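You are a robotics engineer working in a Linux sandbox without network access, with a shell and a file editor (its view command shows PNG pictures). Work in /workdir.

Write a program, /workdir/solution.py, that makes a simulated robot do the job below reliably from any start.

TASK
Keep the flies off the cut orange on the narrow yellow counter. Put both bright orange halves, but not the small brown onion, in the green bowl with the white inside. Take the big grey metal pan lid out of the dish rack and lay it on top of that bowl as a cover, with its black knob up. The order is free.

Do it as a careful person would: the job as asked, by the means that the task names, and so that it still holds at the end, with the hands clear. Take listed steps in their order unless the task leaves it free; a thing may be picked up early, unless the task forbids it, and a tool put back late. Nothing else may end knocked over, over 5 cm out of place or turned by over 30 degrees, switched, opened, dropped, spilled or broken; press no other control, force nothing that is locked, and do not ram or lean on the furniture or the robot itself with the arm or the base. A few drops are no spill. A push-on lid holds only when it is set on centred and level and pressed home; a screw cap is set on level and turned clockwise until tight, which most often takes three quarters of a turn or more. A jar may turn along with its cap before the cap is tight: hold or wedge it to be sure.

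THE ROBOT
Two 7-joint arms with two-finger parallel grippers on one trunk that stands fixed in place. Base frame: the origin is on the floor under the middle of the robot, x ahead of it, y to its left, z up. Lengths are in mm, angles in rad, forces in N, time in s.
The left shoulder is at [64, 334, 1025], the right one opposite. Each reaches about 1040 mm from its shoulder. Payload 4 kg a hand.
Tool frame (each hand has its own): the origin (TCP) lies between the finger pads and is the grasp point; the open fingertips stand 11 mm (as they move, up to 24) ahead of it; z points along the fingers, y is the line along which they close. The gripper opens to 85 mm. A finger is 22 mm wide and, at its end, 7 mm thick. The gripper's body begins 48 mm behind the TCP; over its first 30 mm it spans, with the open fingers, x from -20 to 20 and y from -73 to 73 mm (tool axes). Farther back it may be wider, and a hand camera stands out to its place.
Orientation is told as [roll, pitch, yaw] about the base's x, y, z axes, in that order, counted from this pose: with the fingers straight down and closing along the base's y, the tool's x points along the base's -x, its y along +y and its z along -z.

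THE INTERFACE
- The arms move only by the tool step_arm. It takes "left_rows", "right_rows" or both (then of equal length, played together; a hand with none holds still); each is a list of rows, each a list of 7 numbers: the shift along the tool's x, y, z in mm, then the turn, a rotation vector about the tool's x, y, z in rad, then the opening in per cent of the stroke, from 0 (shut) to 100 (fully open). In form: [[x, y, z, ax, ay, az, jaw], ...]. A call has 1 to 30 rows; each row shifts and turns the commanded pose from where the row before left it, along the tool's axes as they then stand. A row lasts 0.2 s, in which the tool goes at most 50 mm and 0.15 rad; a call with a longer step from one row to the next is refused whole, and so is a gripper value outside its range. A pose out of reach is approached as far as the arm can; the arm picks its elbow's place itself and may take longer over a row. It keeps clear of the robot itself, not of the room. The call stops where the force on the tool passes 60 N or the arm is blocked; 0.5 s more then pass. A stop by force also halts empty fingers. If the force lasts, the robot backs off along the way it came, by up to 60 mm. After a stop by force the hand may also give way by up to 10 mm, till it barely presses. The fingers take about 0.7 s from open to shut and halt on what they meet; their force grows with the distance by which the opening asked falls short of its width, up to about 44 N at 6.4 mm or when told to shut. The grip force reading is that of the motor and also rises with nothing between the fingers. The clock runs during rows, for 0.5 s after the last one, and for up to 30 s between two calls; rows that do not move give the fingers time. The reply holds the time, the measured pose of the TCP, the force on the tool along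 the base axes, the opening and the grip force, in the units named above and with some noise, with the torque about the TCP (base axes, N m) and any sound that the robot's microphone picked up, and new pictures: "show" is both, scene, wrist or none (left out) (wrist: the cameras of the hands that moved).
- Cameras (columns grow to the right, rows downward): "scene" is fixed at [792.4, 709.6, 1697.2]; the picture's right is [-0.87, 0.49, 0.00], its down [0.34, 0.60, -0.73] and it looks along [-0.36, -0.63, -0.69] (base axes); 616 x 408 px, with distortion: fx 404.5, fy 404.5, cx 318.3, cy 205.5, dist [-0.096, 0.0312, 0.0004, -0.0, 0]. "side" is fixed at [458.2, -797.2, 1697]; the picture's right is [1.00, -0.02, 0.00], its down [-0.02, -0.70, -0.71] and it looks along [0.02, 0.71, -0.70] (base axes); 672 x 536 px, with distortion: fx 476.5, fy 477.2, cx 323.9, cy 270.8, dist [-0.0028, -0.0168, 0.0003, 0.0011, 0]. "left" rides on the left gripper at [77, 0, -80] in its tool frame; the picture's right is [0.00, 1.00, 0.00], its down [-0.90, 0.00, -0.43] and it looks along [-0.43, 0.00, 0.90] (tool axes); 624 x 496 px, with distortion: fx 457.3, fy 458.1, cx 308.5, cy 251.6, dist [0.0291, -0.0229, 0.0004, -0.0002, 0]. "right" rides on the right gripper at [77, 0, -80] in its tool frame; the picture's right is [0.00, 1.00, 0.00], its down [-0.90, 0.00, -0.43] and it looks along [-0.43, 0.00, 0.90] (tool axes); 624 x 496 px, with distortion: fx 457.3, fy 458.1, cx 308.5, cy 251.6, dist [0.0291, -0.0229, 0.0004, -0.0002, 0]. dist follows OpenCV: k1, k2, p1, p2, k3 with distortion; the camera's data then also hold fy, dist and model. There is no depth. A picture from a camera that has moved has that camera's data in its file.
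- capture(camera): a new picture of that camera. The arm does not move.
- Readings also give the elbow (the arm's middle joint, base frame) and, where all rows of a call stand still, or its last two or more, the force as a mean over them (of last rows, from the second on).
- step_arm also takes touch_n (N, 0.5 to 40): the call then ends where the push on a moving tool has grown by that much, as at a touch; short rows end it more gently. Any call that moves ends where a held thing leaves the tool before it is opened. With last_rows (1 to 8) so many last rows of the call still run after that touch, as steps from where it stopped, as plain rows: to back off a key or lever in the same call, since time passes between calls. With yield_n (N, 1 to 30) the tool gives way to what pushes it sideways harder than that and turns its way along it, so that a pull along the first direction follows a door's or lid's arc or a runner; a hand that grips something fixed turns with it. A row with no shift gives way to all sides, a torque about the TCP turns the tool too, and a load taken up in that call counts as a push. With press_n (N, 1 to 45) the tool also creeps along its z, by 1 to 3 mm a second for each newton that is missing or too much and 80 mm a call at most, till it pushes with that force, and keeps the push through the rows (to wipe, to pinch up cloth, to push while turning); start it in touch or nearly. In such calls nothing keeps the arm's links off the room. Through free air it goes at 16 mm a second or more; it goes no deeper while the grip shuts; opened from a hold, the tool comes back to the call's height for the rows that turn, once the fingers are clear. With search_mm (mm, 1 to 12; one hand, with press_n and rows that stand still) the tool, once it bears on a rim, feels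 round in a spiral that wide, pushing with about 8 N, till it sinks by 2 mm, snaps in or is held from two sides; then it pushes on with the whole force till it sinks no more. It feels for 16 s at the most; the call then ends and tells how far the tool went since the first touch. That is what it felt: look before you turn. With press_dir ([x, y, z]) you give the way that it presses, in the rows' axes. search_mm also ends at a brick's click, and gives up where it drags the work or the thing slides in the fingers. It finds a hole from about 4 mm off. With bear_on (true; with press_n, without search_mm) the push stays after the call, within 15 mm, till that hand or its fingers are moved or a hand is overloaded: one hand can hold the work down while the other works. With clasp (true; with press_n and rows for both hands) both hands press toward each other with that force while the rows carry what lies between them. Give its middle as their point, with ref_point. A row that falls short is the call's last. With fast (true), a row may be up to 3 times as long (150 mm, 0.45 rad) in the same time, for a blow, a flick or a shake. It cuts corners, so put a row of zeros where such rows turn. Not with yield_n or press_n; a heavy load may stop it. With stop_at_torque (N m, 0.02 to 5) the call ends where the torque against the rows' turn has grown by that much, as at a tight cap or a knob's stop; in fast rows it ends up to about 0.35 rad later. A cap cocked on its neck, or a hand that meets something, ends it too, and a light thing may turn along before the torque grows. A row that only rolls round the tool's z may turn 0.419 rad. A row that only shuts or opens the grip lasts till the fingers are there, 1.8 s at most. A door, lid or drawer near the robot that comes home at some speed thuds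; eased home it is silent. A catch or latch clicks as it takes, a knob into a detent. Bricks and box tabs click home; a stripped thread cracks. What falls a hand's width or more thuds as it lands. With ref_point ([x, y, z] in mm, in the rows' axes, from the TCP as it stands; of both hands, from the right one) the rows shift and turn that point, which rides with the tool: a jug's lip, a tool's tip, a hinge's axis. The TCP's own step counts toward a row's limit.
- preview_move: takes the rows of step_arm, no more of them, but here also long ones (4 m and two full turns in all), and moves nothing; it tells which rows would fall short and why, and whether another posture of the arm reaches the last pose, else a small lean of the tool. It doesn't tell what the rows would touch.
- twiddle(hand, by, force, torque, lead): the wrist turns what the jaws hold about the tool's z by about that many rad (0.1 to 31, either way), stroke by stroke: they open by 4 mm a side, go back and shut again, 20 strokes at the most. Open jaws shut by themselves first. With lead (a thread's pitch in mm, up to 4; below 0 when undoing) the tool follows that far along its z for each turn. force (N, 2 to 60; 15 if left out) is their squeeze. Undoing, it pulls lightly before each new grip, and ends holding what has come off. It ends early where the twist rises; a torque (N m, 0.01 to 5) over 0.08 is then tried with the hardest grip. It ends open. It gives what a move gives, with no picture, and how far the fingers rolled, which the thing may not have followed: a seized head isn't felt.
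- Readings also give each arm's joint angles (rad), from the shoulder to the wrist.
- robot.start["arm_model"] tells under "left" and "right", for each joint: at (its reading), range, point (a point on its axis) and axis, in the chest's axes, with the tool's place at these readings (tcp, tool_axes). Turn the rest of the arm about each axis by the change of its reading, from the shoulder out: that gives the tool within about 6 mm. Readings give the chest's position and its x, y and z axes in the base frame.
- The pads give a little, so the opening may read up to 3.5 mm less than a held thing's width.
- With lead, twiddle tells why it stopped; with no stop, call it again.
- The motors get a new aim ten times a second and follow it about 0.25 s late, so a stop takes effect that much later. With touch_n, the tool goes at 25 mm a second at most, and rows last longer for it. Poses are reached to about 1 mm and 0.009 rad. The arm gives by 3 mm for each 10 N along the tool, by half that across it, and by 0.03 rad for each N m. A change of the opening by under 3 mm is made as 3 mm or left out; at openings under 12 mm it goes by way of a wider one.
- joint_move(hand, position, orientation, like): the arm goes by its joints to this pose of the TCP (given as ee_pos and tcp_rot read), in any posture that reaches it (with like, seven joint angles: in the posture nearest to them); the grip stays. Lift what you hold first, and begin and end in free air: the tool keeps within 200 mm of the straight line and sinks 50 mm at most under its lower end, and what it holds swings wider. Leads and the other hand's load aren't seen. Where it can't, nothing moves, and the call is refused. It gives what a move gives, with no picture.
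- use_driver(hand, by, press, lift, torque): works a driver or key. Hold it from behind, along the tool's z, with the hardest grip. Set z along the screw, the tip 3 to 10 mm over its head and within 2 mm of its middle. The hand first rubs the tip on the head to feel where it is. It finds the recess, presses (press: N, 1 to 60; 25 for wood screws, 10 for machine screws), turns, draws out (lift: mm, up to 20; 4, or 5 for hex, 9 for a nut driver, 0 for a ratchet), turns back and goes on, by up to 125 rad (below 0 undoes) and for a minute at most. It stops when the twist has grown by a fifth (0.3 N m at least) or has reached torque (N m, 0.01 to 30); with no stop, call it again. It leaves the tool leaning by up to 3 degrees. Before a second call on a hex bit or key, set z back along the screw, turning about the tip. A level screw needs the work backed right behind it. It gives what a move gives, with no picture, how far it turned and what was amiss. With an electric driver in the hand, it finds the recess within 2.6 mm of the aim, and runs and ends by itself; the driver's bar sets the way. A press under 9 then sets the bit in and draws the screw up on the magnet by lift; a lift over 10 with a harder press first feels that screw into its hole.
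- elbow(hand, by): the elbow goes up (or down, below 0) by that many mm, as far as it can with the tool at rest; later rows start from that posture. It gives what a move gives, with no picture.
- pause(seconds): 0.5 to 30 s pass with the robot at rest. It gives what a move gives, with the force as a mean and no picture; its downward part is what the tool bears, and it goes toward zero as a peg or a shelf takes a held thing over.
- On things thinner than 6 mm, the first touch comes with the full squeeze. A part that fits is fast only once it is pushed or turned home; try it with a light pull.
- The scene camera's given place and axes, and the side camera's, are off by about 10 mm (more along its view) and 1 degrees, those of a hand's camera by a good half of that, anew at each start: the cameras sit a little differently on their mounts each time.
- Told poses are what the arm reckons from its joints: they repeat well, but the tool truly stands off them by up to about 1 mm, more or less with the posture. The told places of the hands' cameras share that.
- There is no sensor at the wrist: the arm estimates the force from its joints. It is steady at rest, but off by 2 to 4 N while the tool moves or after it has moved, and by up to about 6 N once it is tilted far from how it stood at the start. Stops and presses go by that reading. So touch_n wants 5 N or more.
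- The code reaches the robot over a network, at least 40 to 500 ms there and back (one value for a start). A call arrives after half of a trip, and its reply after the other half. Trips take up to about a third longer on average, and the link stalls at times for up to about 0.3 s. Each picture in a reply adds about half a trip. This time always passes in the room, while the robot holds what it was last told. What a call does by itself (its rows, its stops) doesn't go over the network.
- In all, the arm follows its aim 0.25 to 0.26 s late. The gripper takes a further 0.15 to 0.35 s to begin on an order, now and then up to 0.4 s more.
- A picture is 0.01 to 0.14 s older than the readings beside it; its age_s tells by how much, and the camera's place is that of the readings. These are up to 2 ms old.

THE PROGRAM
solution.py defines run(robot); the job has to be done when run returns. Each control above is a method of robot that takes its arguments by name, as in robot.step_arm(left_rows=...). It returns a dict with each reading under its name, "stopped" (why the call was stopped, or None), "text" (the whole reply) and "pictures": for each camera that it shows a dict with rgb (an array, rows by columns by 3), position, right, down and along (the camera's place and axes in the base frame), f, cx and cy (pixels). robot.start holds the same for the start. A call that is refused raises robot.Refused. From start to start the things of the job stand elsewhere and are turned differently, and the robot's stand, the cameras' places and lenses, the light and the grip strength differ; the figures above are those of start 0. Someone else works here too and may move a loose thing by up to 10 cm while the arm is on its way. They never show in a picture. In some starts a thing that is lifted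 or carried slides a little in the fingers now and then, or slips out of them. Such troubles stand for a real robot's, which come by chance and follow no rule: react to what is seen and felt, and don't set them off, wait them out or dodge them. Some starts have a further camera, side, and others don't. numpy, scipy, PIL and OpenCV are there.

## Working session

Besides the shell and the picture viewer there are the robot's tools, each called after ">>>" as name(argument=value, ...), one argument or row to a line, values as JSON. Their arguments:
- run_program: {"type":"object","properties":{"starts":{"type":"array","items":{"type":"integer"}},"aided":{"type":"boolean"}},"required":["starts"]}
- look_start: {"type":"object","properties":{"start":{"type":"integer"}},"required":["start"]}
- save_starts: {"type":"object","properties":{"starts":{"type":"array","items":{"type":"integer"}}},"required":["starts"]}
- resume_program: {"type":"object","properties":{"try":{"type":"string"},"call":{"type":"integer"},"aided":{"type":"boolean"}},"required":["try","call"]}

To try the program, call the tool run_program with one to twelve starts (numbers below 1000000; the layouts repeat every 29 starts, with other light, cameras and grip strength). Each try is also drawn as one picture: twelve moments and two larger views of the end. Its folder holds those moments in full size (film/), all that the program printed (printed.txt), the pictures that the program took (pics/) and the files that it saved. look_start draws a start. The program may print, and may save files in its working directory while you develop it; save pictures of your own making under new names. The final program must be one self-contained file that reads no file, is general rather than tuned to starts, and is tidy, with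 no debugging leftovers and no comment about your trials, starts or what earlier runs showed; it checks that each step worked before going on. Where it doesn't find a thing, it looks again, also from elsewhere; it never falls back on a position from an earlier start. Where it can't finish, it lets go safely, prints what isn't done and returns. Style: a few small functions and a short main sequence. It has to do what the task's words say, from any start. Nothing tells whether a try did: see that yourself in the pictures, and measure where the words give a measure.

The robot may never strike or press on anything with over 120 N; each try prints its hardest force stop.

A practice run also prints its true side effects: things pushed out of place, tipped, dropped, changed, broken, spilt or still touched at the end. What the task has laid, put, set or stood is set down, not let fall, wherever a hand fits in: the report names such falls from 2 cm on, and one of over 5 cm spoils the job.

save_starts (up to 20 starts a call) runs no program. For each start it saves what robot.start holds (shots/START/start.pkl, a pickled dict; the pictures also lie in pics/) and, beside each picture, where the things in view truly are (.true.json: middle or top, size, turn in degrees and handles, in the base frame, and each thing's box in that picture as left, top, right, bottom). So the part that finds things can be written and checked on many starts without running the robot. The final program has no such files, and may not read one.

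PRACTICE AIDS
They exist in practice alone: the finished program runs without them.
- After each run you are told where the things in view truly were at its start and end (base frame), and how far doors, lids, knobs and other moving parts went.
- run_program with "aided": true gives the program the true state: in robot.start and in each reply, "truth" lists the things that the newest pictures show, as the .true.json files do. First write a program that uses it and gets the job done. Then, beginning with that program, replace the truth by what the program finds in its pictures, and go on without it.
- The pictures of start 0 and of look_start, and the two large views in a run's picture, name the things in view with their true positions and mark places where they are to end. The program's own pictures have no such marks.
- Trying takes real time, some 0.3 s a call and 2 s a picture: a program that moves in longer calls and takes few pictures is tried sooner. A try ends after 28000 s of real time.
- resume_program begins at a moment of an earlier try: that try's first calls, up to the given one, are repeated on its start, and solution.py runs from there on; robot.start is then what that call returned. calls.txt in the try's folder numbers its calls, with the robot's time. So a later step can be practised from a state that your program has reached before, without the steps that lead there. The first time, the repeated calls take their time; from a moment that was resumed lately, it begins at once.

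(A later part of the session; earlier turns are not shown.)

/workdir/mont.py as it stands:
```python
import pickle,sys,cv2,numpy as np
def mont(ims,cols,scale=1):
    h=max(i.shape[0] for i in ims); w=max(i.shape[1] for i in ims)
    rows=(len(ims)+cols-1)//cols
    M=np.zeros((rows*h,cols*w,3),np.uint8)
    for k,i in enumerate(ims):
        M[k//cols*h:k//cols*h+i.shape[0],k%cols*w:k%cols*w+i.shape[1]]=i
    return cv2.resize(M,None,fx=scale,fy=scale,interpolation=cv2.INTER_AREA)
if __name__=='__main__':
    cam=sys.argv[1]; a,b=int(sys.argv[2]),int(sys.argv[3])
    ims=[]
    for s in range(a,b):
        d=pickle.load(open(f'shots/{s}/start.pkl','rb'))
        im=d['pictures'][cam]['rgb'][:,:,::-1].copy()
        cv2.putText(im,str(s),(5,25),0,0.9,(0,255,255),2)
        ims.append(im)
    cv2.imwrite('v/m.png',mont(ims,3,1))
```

View /workdir/v/m1.png

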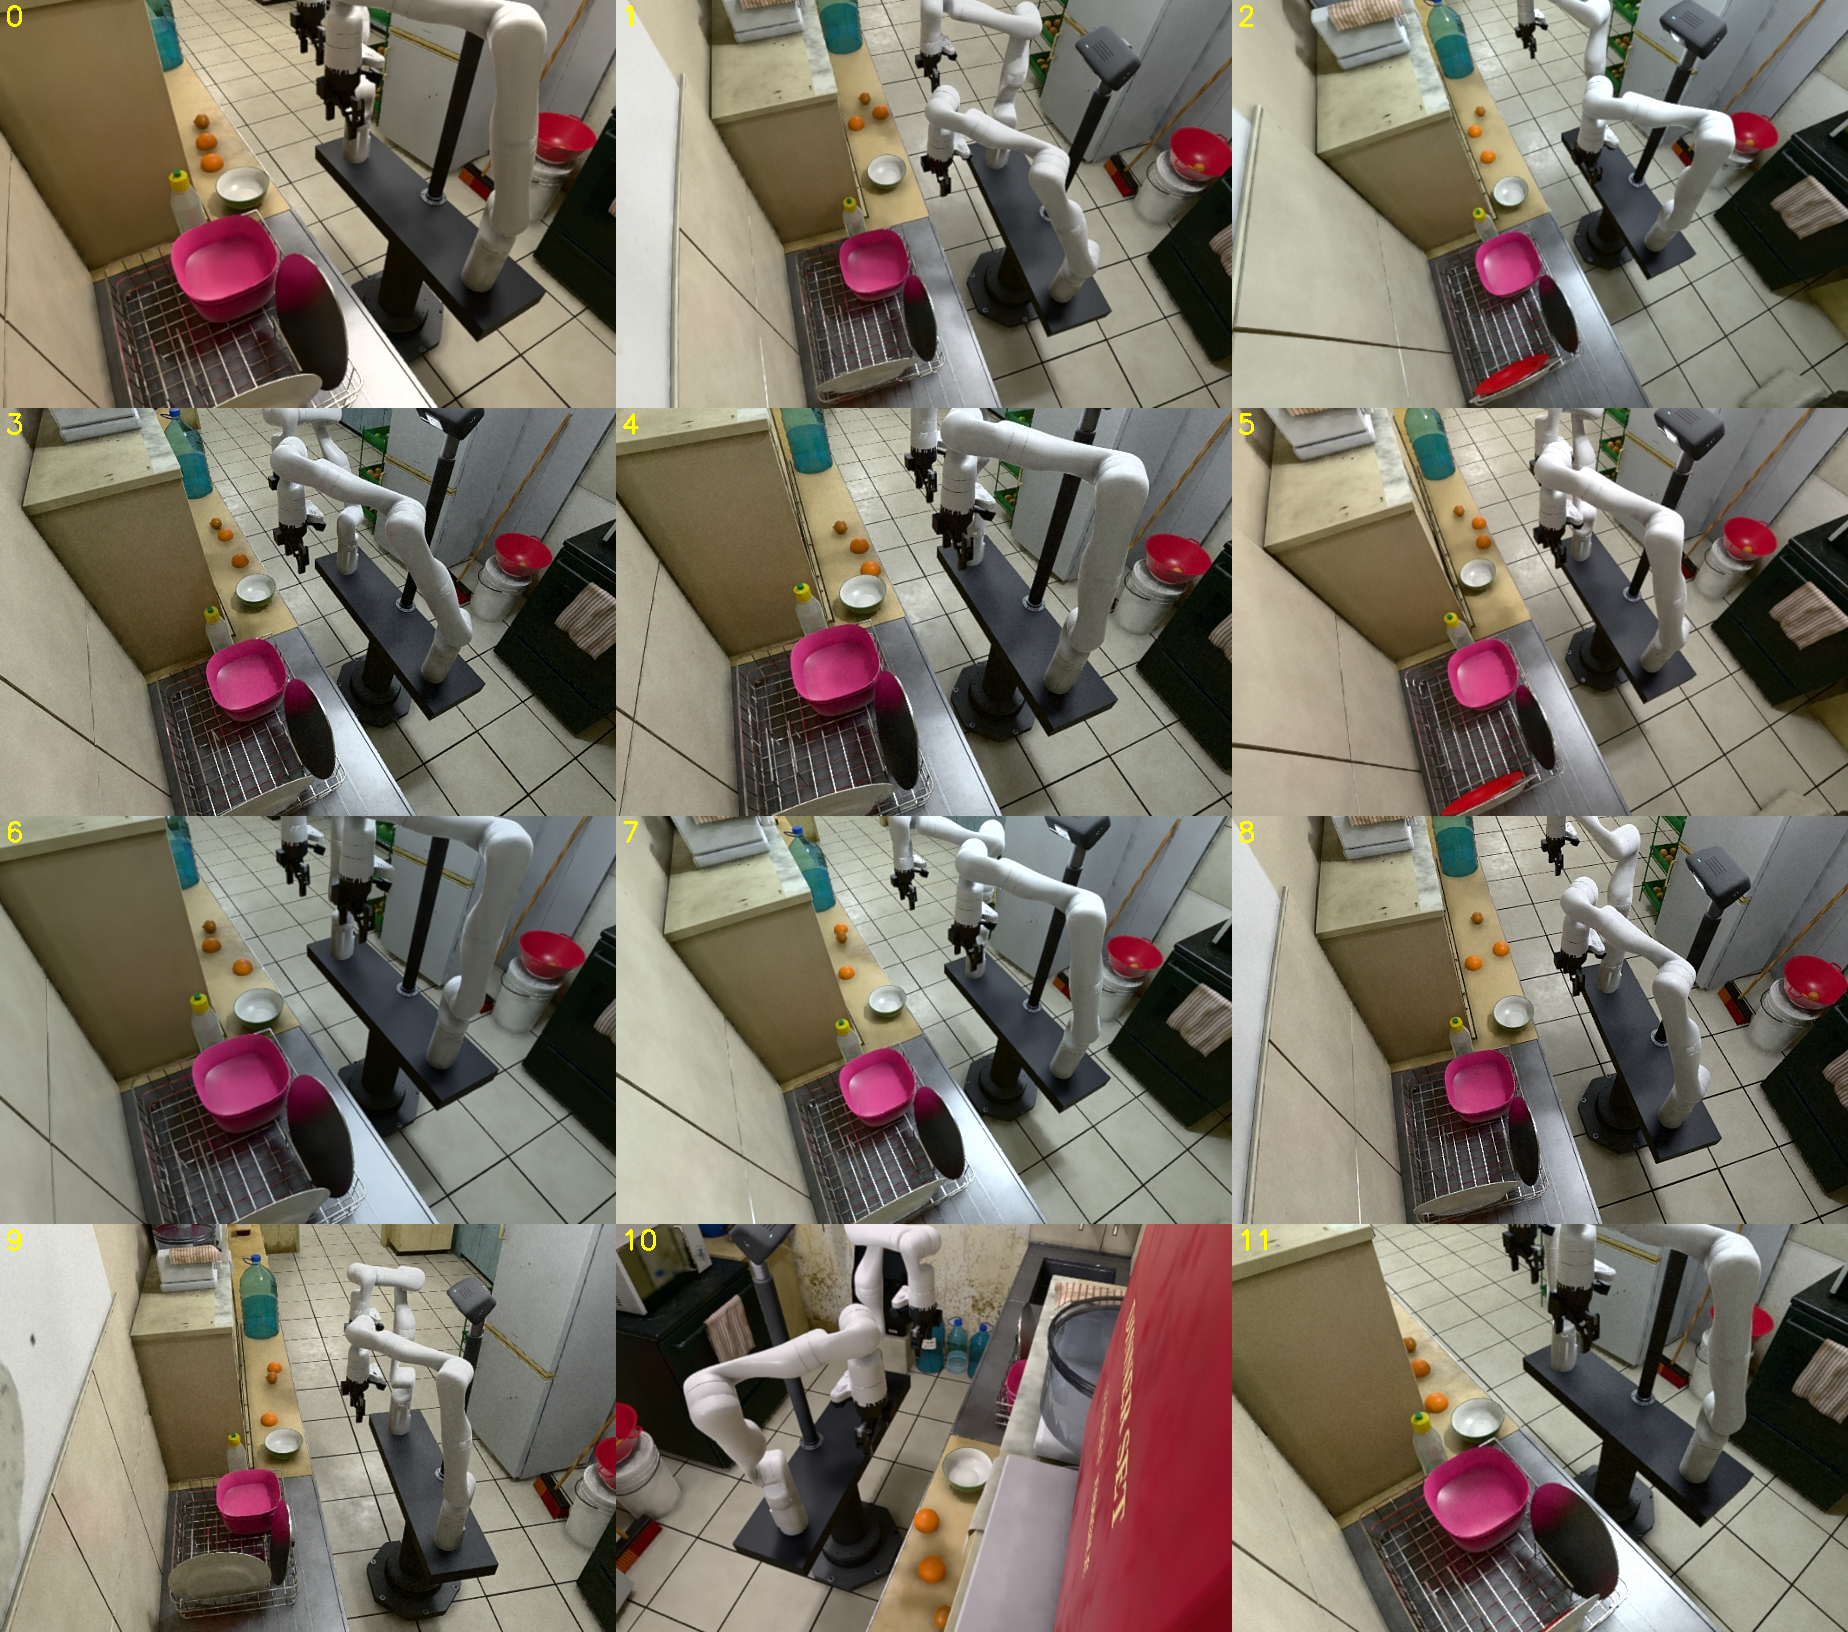

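View /workdir/v/m.png

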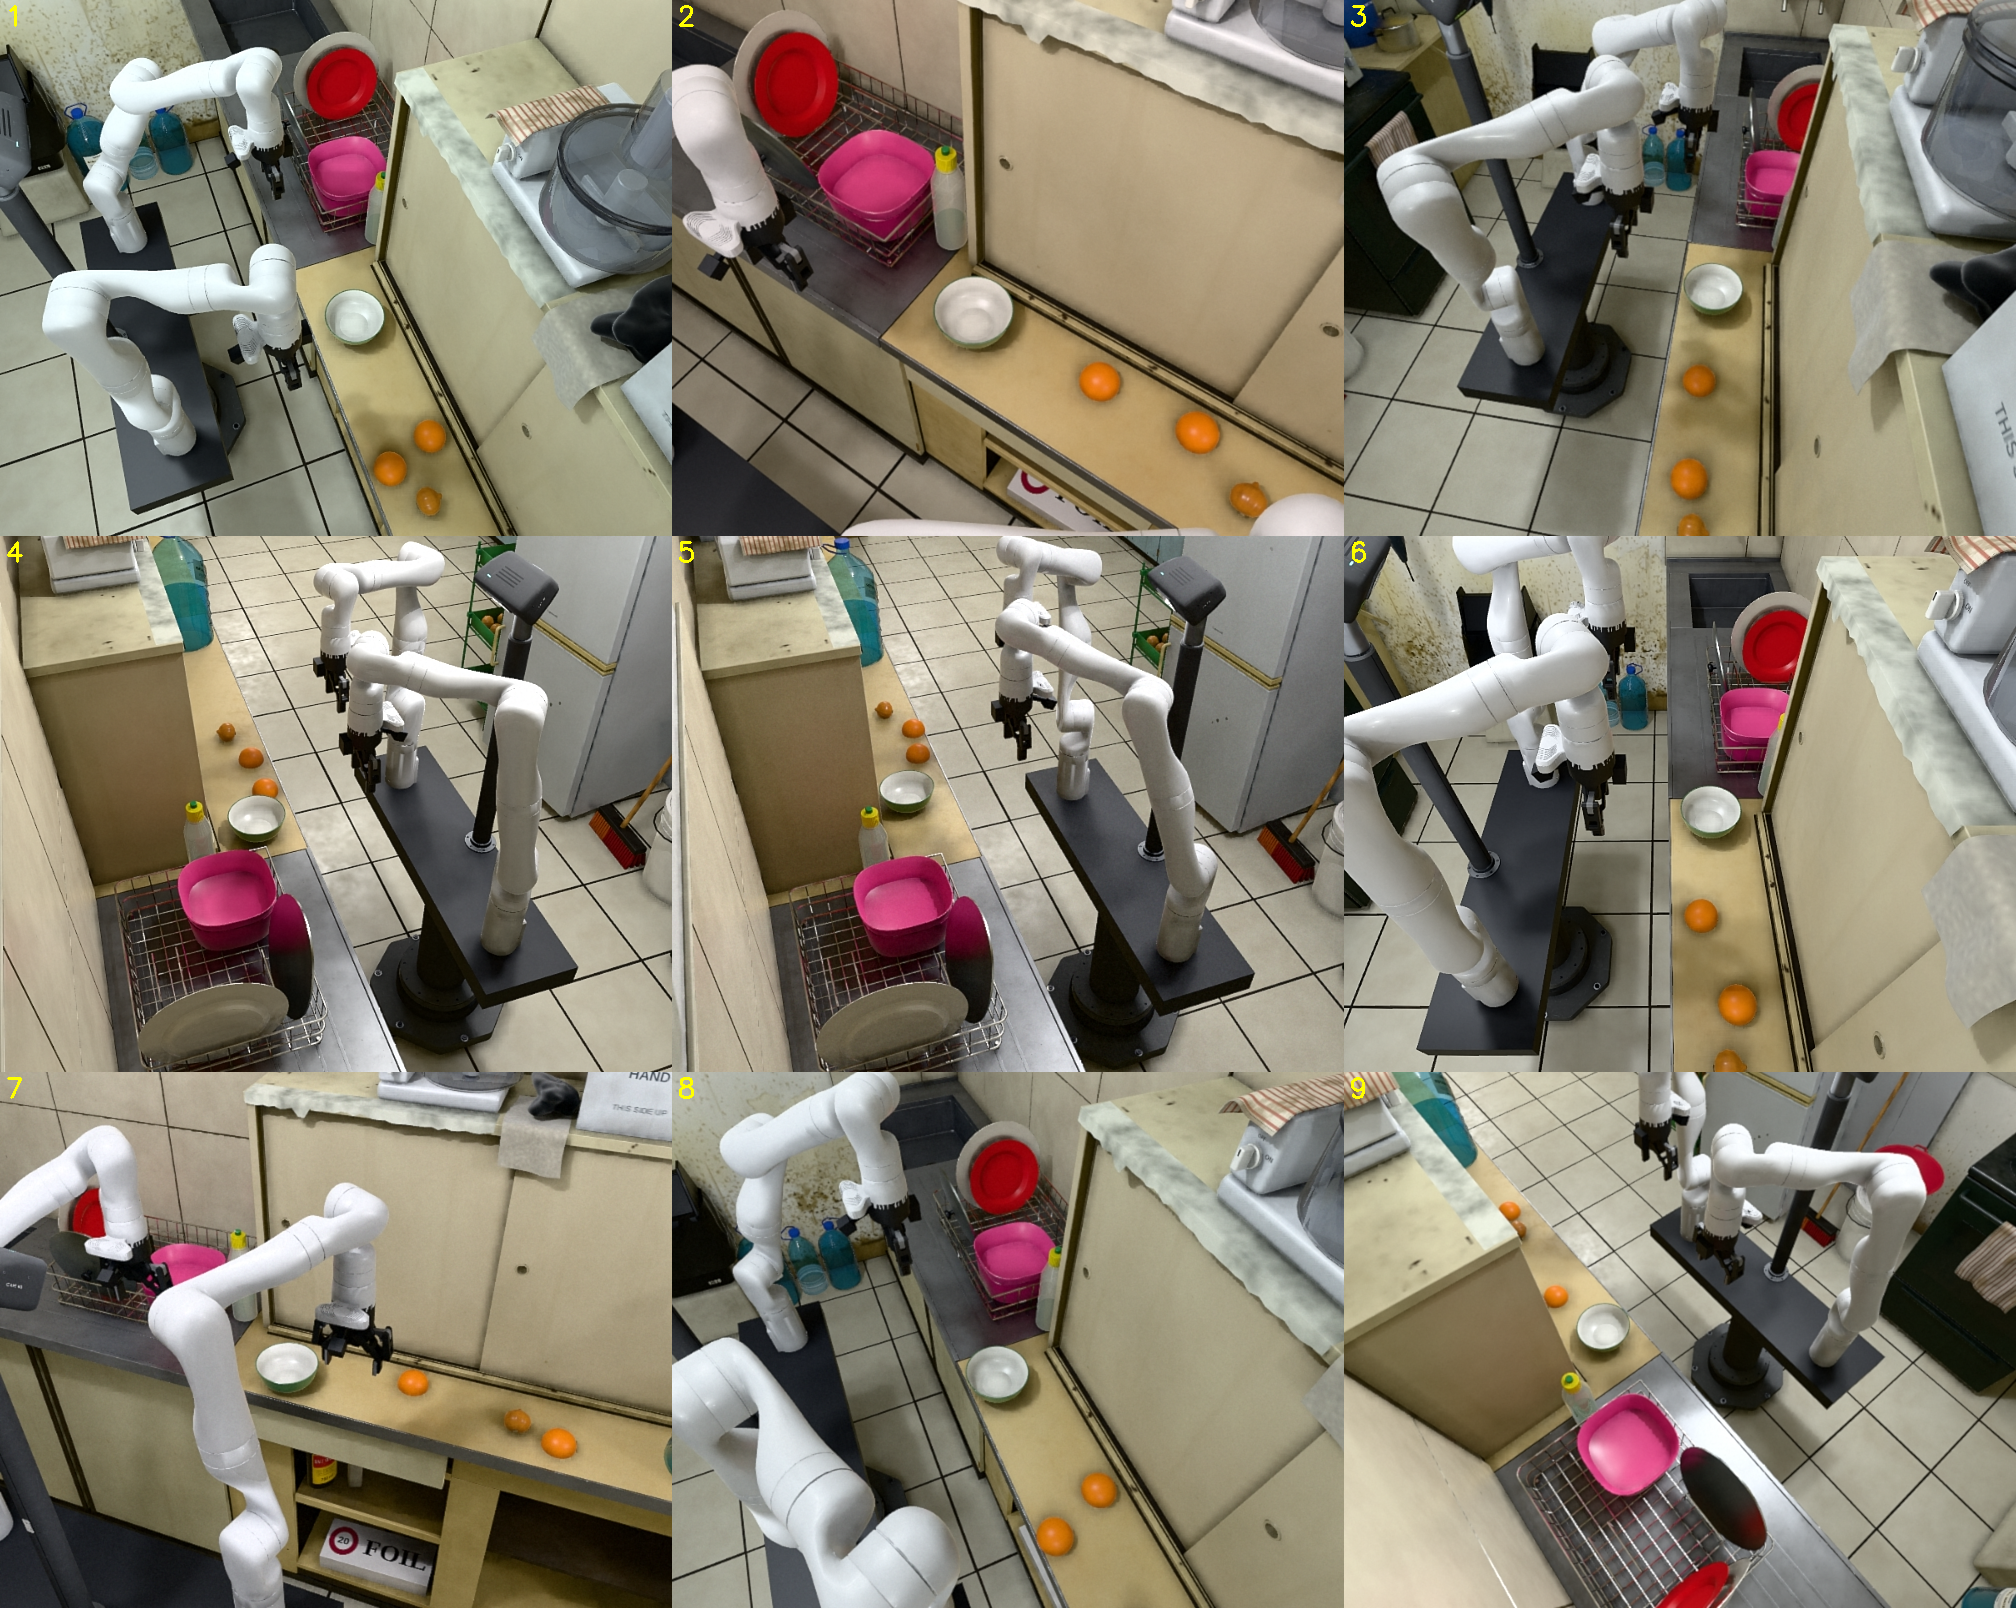

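```bash
cd /workdir; cat > base.py <<'E'
import numpy as np, cv2, pickle
from scipy.spatial.transform import Rotation as Rot
R0=np.diag([-1.,1,-1])
def rpy(r,p,y): return Rot.from_euler('xyz',[r,p,y]).as_matrix()@R0
class Arm:
    def __init__(s,robot,hand):
        s.robot,s.hand=robot,hand; s.jaw=100; s.update(robot.start)
    def update(s,r):
        s.r=r; s.p=np.array(r[s.hand+'_ee_pos'],float); s.R=rpy(*r[s.hand+'_tcp_rot'])
        return r
    def rows(s,p,R,step=40,turn=0.12):
        rv=Rot.from_matrix(s.R.T@R).as_rotvec(); d=np.array(p)-s.p
        n=int(max(1,np.ceil(np.linalg.norm(d)/step),np.ceil(np.linalg.norm(rv)/turn)))
        out=[]
        for i in range(n):
            Ri=s.R@Rot.from_rotvec(rv*i/n).as_matrix()
            out.append([*map(float,Ri.T@d/n),*map(float,rv/n),s.jaw])
        return out
    def go(s,p,R=None,step=40,turn=0.12,**k):
        R=s.R if R is None else R
        rows=s.rows(p,R,step,turn)
        for i in range(0,len(rows),30):
            r=s.update(s.robot.step_arm(**{s.hand+'_rows':rows[i:i+30]},**k))
            if r['stopped']: break
        print(s.hand,'go',np.round(p),'err',np.round(s.p-p,1),round(Rot.from_matrix(s.R.T@R).magnitude(),3),r['stopped'],'F',r[s.hand+'_wrist_force'],'T',r[s.hand+'_wrist_torque'],'w',r[s.hand+'_width'],'q',r[s.hand+'_joint angles'],'t',r['clock'])
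        return r
    def grip(s,jaw):
        s.jaw=jaw
        r=s.update(s.robot.step_arm(**{s.hand+'_rows':[[0,0,0,0,0,0,jaw]]*4}))
        print(s.hand,'grip',jaw,r[s.hand+'_width'],r[s.hand+'_grip_force'],r[s.hand+'_wrist_force'],r[s.hand+'_wrist_torque'],r['stopped'])
        return r
    def pic(s,name,cam=None):
        r=s.robot.capture(camera=cam or s.hand)
        pickle.dump(dict(r),open(name+'.pkl','wb'))
        return r
E
cat base.py > solution.py; cat >> solution.py <<'E'
def run(robot):
    L,Rr=Arm(robot,'left'),Arm(robot,'right')
    d=np.radians
    L.go([400,365,1200],rpy(0,d(-30),0)); r=L.pic('l0'); print(r.keys(), r['text'])
    L.go([430,365,1120],rpy(0,d(-45),0)); L.pic('l1')
    L.go([510,365,1070],rpy(0,d(-60),0)); L.pic('l2')
    L.go([500,240,1100],rpy(0,d(-55),d(50))); L.pic('l3')
    L.go([540,230,1080],rpy(0,d(-45),d(70))); L.pic('l4')
    L.go([450,365,1200],rpy(0,d(-30),0))
    Rr.go([480,-300,1200],rpy(0,0,0)); Rr.pic('r0')
    Rr.go([480,-600,1200],rpy(0,0,0)); Rr.pic('r1')
    Rr.go([564,-142,1050],rpy(0,0,0)); Rr.pic('r2')
    Rr.go([600,-339,980],rpy(0,0,0)); Rr.pic('r3')
    Rr.go([470,-142,1030],rpy(0,d(-45),0)); Rr.pic('r4')
    print(robot.preview_move(left_rows=L.rows([900,365,1200],L.R,1000)))
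E
```

```text
(no output)
```

>>> run_program(
  starts=[0],
  aided=true,
)

```text
start 0: the program ran to its end; ended at 34 s after 22 calls; force stops 0; side effects: none; picture: runs/003_start0/film.png
truly, at the start (base frame, mm): orange half middle [600.0, -339.0, 914.0], turned -68.0 degrees; enamel bowl middle [564.0, -142.0, 925.0], turned 179.0 degrees; orange half middle [580.0, -461.0, 914.0], turned -119.0 degrees; pan lid middle [605.0, 365.0, 1030.0], turned 180.0 degrees; salad bowl middle [705.0, 145.0, 1002.0], turned 0.0 degrees; dish soap bottle middle [735.0, -12.0, 1026.0], turned 0.0 degrees; mixing bowl middle [705.0, 145.0, 962.0], turned 0.0 degrees
truly, at the end (base frame, mm): orange half middle [600.0, -339.0, 914.0], turned -68.0 degrees; enamel bowl middle [564.0, -142.0, 925.0], turned 179.0 degrees; orange half middle [580.0, -461.0, 914.0], turned -119.0 degrees; pan lid middle [605.0, 365.0, 1030.0], turned 180.0 degrees; dish soap bottle middle [735.0, -12.0, 1026.0], turned 0.0 degrees; salad bowl middle [705.0, 145.0, 1002.0], turned 0.0 degrees; mixing bowl middle [705.0, 145.0, 962.0], turned 0.0 degrees; platter middle [800.0, 493.0, 1053.0], turned 0.0 degrees; left hutch door middle [726.0, -403.0, 1199.0], slid to 0.0 (shut 0.0, open 500.0); plastic plate middle [812.0, 475.0, 1024.0], turned 0.0 degrees; dish rack middle [765.0, 270.0, 953.0], turned 0.0 degrees
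truly, parts that move: left hutch door slides from 0 (shut) to 500 (open) mm: 0 at the start, 0 to 0 on the way, 0 at the end
 [ 0.3  2.4 -0.9] 0.004 None F [0.4, 0.0, 1.8] T [0.04, 0.05, -0.19] w 85.2 q [-0.541, 0.913, -1.26, 1.211, 0.85, 1.562, 2.583] t 30.6
right go [ 470 -142 1030] err [-0.9 -0.4  0.9] 0.006 None F [-2.0, 1.1, -0.6] T [0.03, -0.29, -0.2] w 85.2 q [-0.239, 0.157, -1.114, 2.171, 1.264, 0.73, 1.379] t 33.3
{'stopped': None, 'text': 'left hand would fall short: row 1 (row 1: joint 7 at its end (1 is at the shoulder); short by 101.0 mm and 0.0 rad; no clear posture reaches the last pose from here; it does with the tool turned by [0.0, -0.524, 0.0] rad about the base axes)', 'left hand would fall short': 'row 1 (row 1: joint 7 at its end (1 is at the shoulder); short by 101.0 mm and 0.0 rad; no clear posture reaches the last pose from here; it does with the tool turned by [0.0, -0.524, 0.0] rad about the base axes)', 'truth': [{'name': 'orange half', 'centre': [600.0, -339.0, 914.0], 'size': [74.0, 74.0, 38.0], 'yaw': -68.0, 'tilt': 0, 'foot_top_z': [895.0, 933.0]}, {'name': 'enamel bowl', 'centre': [564.0, -142.0, 925.0], 'size': [150.0, 146.0, 61.0], 'yaw': 179.0, 'tilt': 0, 'foot_top_z': [895.0, 956.0]}, {'name': 'orange half', 'centre': [580.0, -461.0, 914.0], 'size': [74.0, 74.0, 38.0], 'yaw': -119.0, 'tilt': 0, 'foot_top_z': [895.0, 933.0]}, {'name': 'pan lid', 'centre': [605.0, 365.0, 1030.0], 'size': [250.0, 250.0, 45.0], 'yaw': 180.0, 'tilt': 105, 'foot_top_z': [903.0, 1156.0], 'handles': [[588.0, 365.0, 1025.0]]}, {'name': 'dish soap bottle', 'centre': [735.0, -12.0, 1026.0], 'size': [66.0, 66.0, 262.0], 'yaw': 0.0, 'tilt': 0, 'foot_top_z': [895.0, 1157.0]}, {'name': 'salad bowl', 'centre': [705.0, 145.0, 1002.0], 'size': [208.0, 207.0, 71.0], 'yaw':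 0.0, 'tilt': 0, 'foot_top_z': [967.0, 1037.0]}, {'name': 'mixing bowl', 'centre': [705.0, 145.0, 962.0], 'size': [200.0, 199.0, 95.0], 'yaw': 0.0, 'tilt': 0, 'foot_top_z': [914.0, 1009.0]}, {'name': 'platter', 'centre': [800.0, 493.0, 1053.0], 'size': [280.0, 280.0, 24.0], 'yaw': 0.0, 'tilt': 84, 'foot_top_z': [912.0, 1193.0]}, {'name': 'left hutch door', 'centre': [726.0, -403.0, 1199.0], 'handles': [[722.0, -150.0, 1210.0]], 'moves': 'slides', 'axis': [0.0, -1.0, 0.0], 'now': 0.0, 'shut_open': [0.0, 500.0]}, {'name': 'plastic plate', 'centre': [812.0, 475.0, 1024.0], 'size': [230.0, 230.0, 26.0], 'yaw': 0.0, 'tilt': 76, 'foot_top_z': [909.0, 1138.0]}, {'name': 'dish rack', 'centre': [765.0, 270.0, 953.0], 'size': [352.0, 472.0, 117.0], 'yaw': 0.0, 'tilt': 0, 'foot_top_z': [895.0, 1012.0]}], 'pictures': {}}
```

```bash
cd /workdir; ls runs/003_start0 runs/003_start0/pics; grep -v "^{'stopped" runs/003_start0/printed.txt | cut -c1-260
```

```text
runs/003_start0:
calls.txt
film
film.png
l0.pkl
l1.pkl
l2.pkl
l3.pkl
l4.pkl
pics
printed.txt
r0.pkl
r1.pkl
r2.pkl
r3.pkl
r4.pkl
solution.py

runs/003_start0/pics:
000_left.json
000_left.png
000_right.json
000_right.png
000_scene.json
000_scene.png
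000_side.json
000_side.png
002_left.json
002_left.png
004_left.json
004_left.png
007_left.json
007_left.png
009_left.json
009_left.png
012_left.json
012_left.png
016_right.json
016_right.png
019_right.json
019_right.png
021_right.json
021_right.png
024_right.json
024_right.png
026_right.json
026_right.png
left go [ 400  365 1200] err [-0.2  0.7 -0.9] 0.005 None F [-2.7, -0.4, -1.1] T [0.0, -0.57, 0.11] w 85.2 q [0.625, -0.375, 0.464, 1.751, 0.25, 1.211, 2.974] t 2.5
dict_keys(['stopped', 'text', 'taken', 'truth', 'pictures']) taken
left go [ 430  365 1120] err [ 0.3 -0.7  1. ] 0.009 None F [-1.9, -1.5, -0.7] T [0.22, -0.37, 0.02] w 85.2 q [0.792, -0.504, 0.538, 2.201, 0.668, 0.681, 2.548] t 4.2
left go [ 510  365 1070] err [ 0.1 -0.3 -0.2] 0.009 None F [-2.9, 0.4, -2.0] T [-0.16, -0.63, -0.15] w 85.2 q [-0.15, -0.096, 0.047, 2.435, 0.644, -0.288, 2.627] t 6.9
left go [ 500  240 1100] err [-0.2  0.1 -0.7] 0.005 None F [-1.6, -1.8, 0.0] T [0.13, -0.31, -0.11] w 85.2 q [-1.51, -0.686, -1.684, 1.752, 0.262, 0.909, 1.789] t 11.8
left go [ 540  230 1080] err [ 0.7 -0.1  0.6] 0.007 None F [-2.0, -2.3, -1.2] T [0.27, -0.31, -0.21] w 85.2 q [-1.922, -0.791, -1.873, 1.328, 0.014, 1.319, 1.775] t 13.7
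left go [ 450  365 1200] err [-1.2  0.6  0.5] 0.006 None F [-1.7, -0.8, -1.1] T [0.09, -0.46, -0.02] w 85.2 q [-1.431, 0.63, -2.243, 1.642, 0.855, 1.484, 2.433] t 17.4
right go [ 480 -300 1200] err [ 0.2 -0.9 -0.5] 0.003 None F [0.1, 0.6, 0.0] T [-0.01, 0.19, 0.04] w 85.2 q [0.024, 0.284, -0.061, 1.028, 0.016, 1.829, 3.061] t 20.3
right go [ 480 -600 1200] err [-0.7 85.1 -0.2] 0.002 None F [-0.5, 0.3, 0.0] T [0.0, 0.01, -0.07] w 85.2 q [-0.93, 0.667, -1.459, 0.853, 0.768, 2.053, 3.063] t 23.6
right go [ 564 -142 1050] err [ 1.6 -2.9  0.2] 0.009 None F [0.2, 1.8, 0.6] T [-0.49, 0.1, 0.04] w 85.2 q [-0.126, 0.817, -1.216, 1.051, 0.766, 1.693, 2.306] t 27.6
right go [ 600 -339  980] err [ 0.3  2.4 -0.9] 0.004 None F [0.4, 0.0, 1.8] T [0.04, 0.05, -0.19] w 85.2 q [-0.541, 0.913, -1.26, 1.211, 0.85, 1.562, 2.583] t 30.6
right go [ 470 -142 1030] err [-0.9 -0.4  0.9] 0.006 None F [-2.0, 1.1, -0.6] T [0.03, -0.29, -0.2] w 85.2 q [-0.239, 0.157, -1.114, 2.171, 1.264, 0.73, 1.379] t 33.3
```

```bash
cd /workdir; cat > mp.py <<'E'
import sys,pickle,cv2
from mont import mont
d=sys.argv[1]; cols=int(sys.argv[2]); sc=float(sys.argv[3])
ims=[]
for n in sys.argv[4:]:
    if n.endswith('.png') or n.endswith('.jpg'): im=cv2.imread(f'{d}/{n}')
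    else: im=list(pickle.load(open(f'{d}/{n}.pkl','rb'))['pictures'].values())[0]['rgb'][:,:,::-1].copy()
    cv2.putText(im,n[-20:],(5,20),0,0.6,(0,255,255),2); ims.append(im)
cv2.imwrite('v/m.png',mont(ims,cols,sc))
E
python3 mp.py runs/003_start0 3 1 l0 l1 l2 l3 l4 r0 r2 r3 r4; python3 -c "
import pickle
r=pickle.load(open('runs/003_start0/l0.pkl','rb')); print(r['taken'], r['text'])"
```

```text
 taken
```

View /workdir/v/m.png

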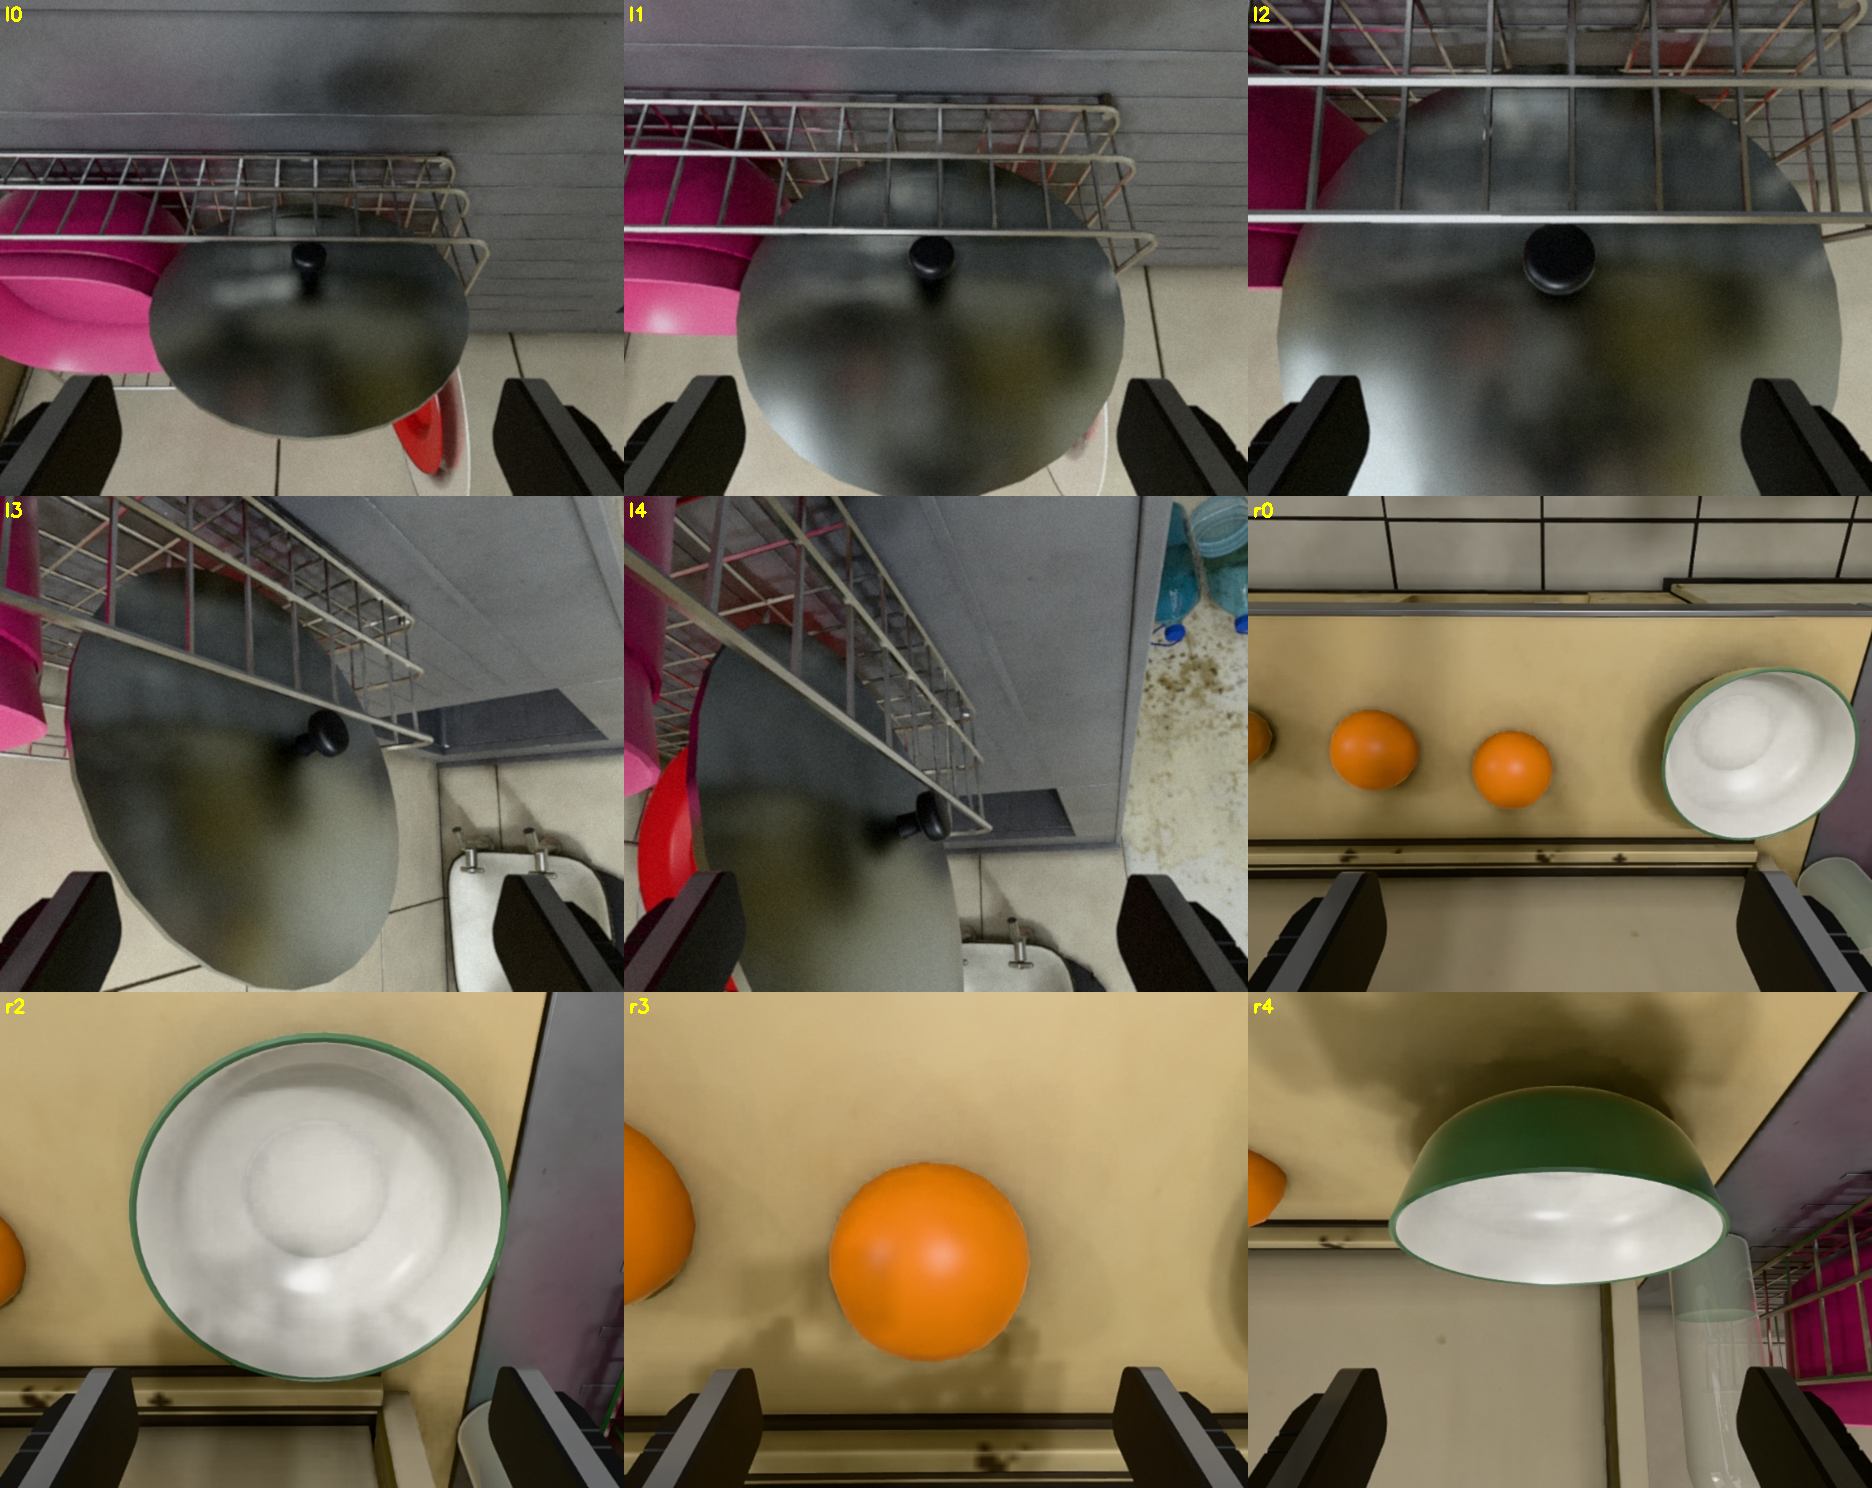

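```bash
cd /workdir; cat > t1.py <<'E'
import pickle,cv2,numpy as np
from mont import mont
ims=[]
for s in range(1,13):
    d=pickle.load(open(f'shots/{s}/start.pkl','rb'))
    for h in ('left','right'):
        p=d['pictures'][h]
        if h=='left': print(s,p['rgb'].shape,p['f'],p['fy'],p['cx'],p['cy'],p['dist'],p['model'])
        ims.append(p['rgb'][310:,:,::-1])
cv2.imwrite('v/m.png',mont(ims,3,1))
E
python3 t1.py
```

```text
1 (496, 624, 3) 457.3 458.1 308.5 251.6 [ 0.0291 -0.0229  0.0004 -0.0002  0.    ] radial
2 (496, 624, 3) 457.3 458.1 308.5 251.6 [ 0.0291 -0.0229  0.0004 -0.0002  0.    ] radial
3 (496, 624, 3) 457.3 458.1 308.5 251.6 [ 0.0291 -0.0229  0.0004 -0.0002  0.    ] radial
4 (496, 624, 3) 457.3 458.1 308.5 251.6 [ 0.0291 -0.0229  0.0004 -0.0002  0.    ] radial
5 (496, 624, 3) 457.3 458.1 308.5 251.6 [ 0.0291 -0.0229  0.0004 -0.0002  0.    ] radial
6 (496, 624, 3) 457.3 458.1 308.5 251.6 [ 0.0291 -0.0229  0.0004 -0.0002  0.    ] radial
7 (496, 624, 3) 457.3 458.1 308.5 251.6 [ 0.0291 -0.0229  0.0004 -0.0002  0.    ] radial
8 (496, 624, 3) 457.3 458.1 308.5 251.6 [ 0.0291 -0.0229  0.0004 -0.0002  0.    ] radial
9 (496, 624, 3) 457.3 458.1 308.5 251.6 [ 0.0291 -0.0229  0.0004 -0.0002  0.    ] radial
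10 (496, 624, 3) 457.3 458.1 308.5 251.6 [ 0.0291 -0.0229  0.0004 -0.0002  0.    ] radial
11 (496, 624, 3) 457.3 458.1 308.5 251.6 [ 0.0291 -0.0229  0.0004 -0.0002  0.    ] radial
12 (496, 624, 3) 457.3 458.1 308.5 251.6 [ 0.0291 -0.0229  0.0004 -0.0002  0.    ] radial
```

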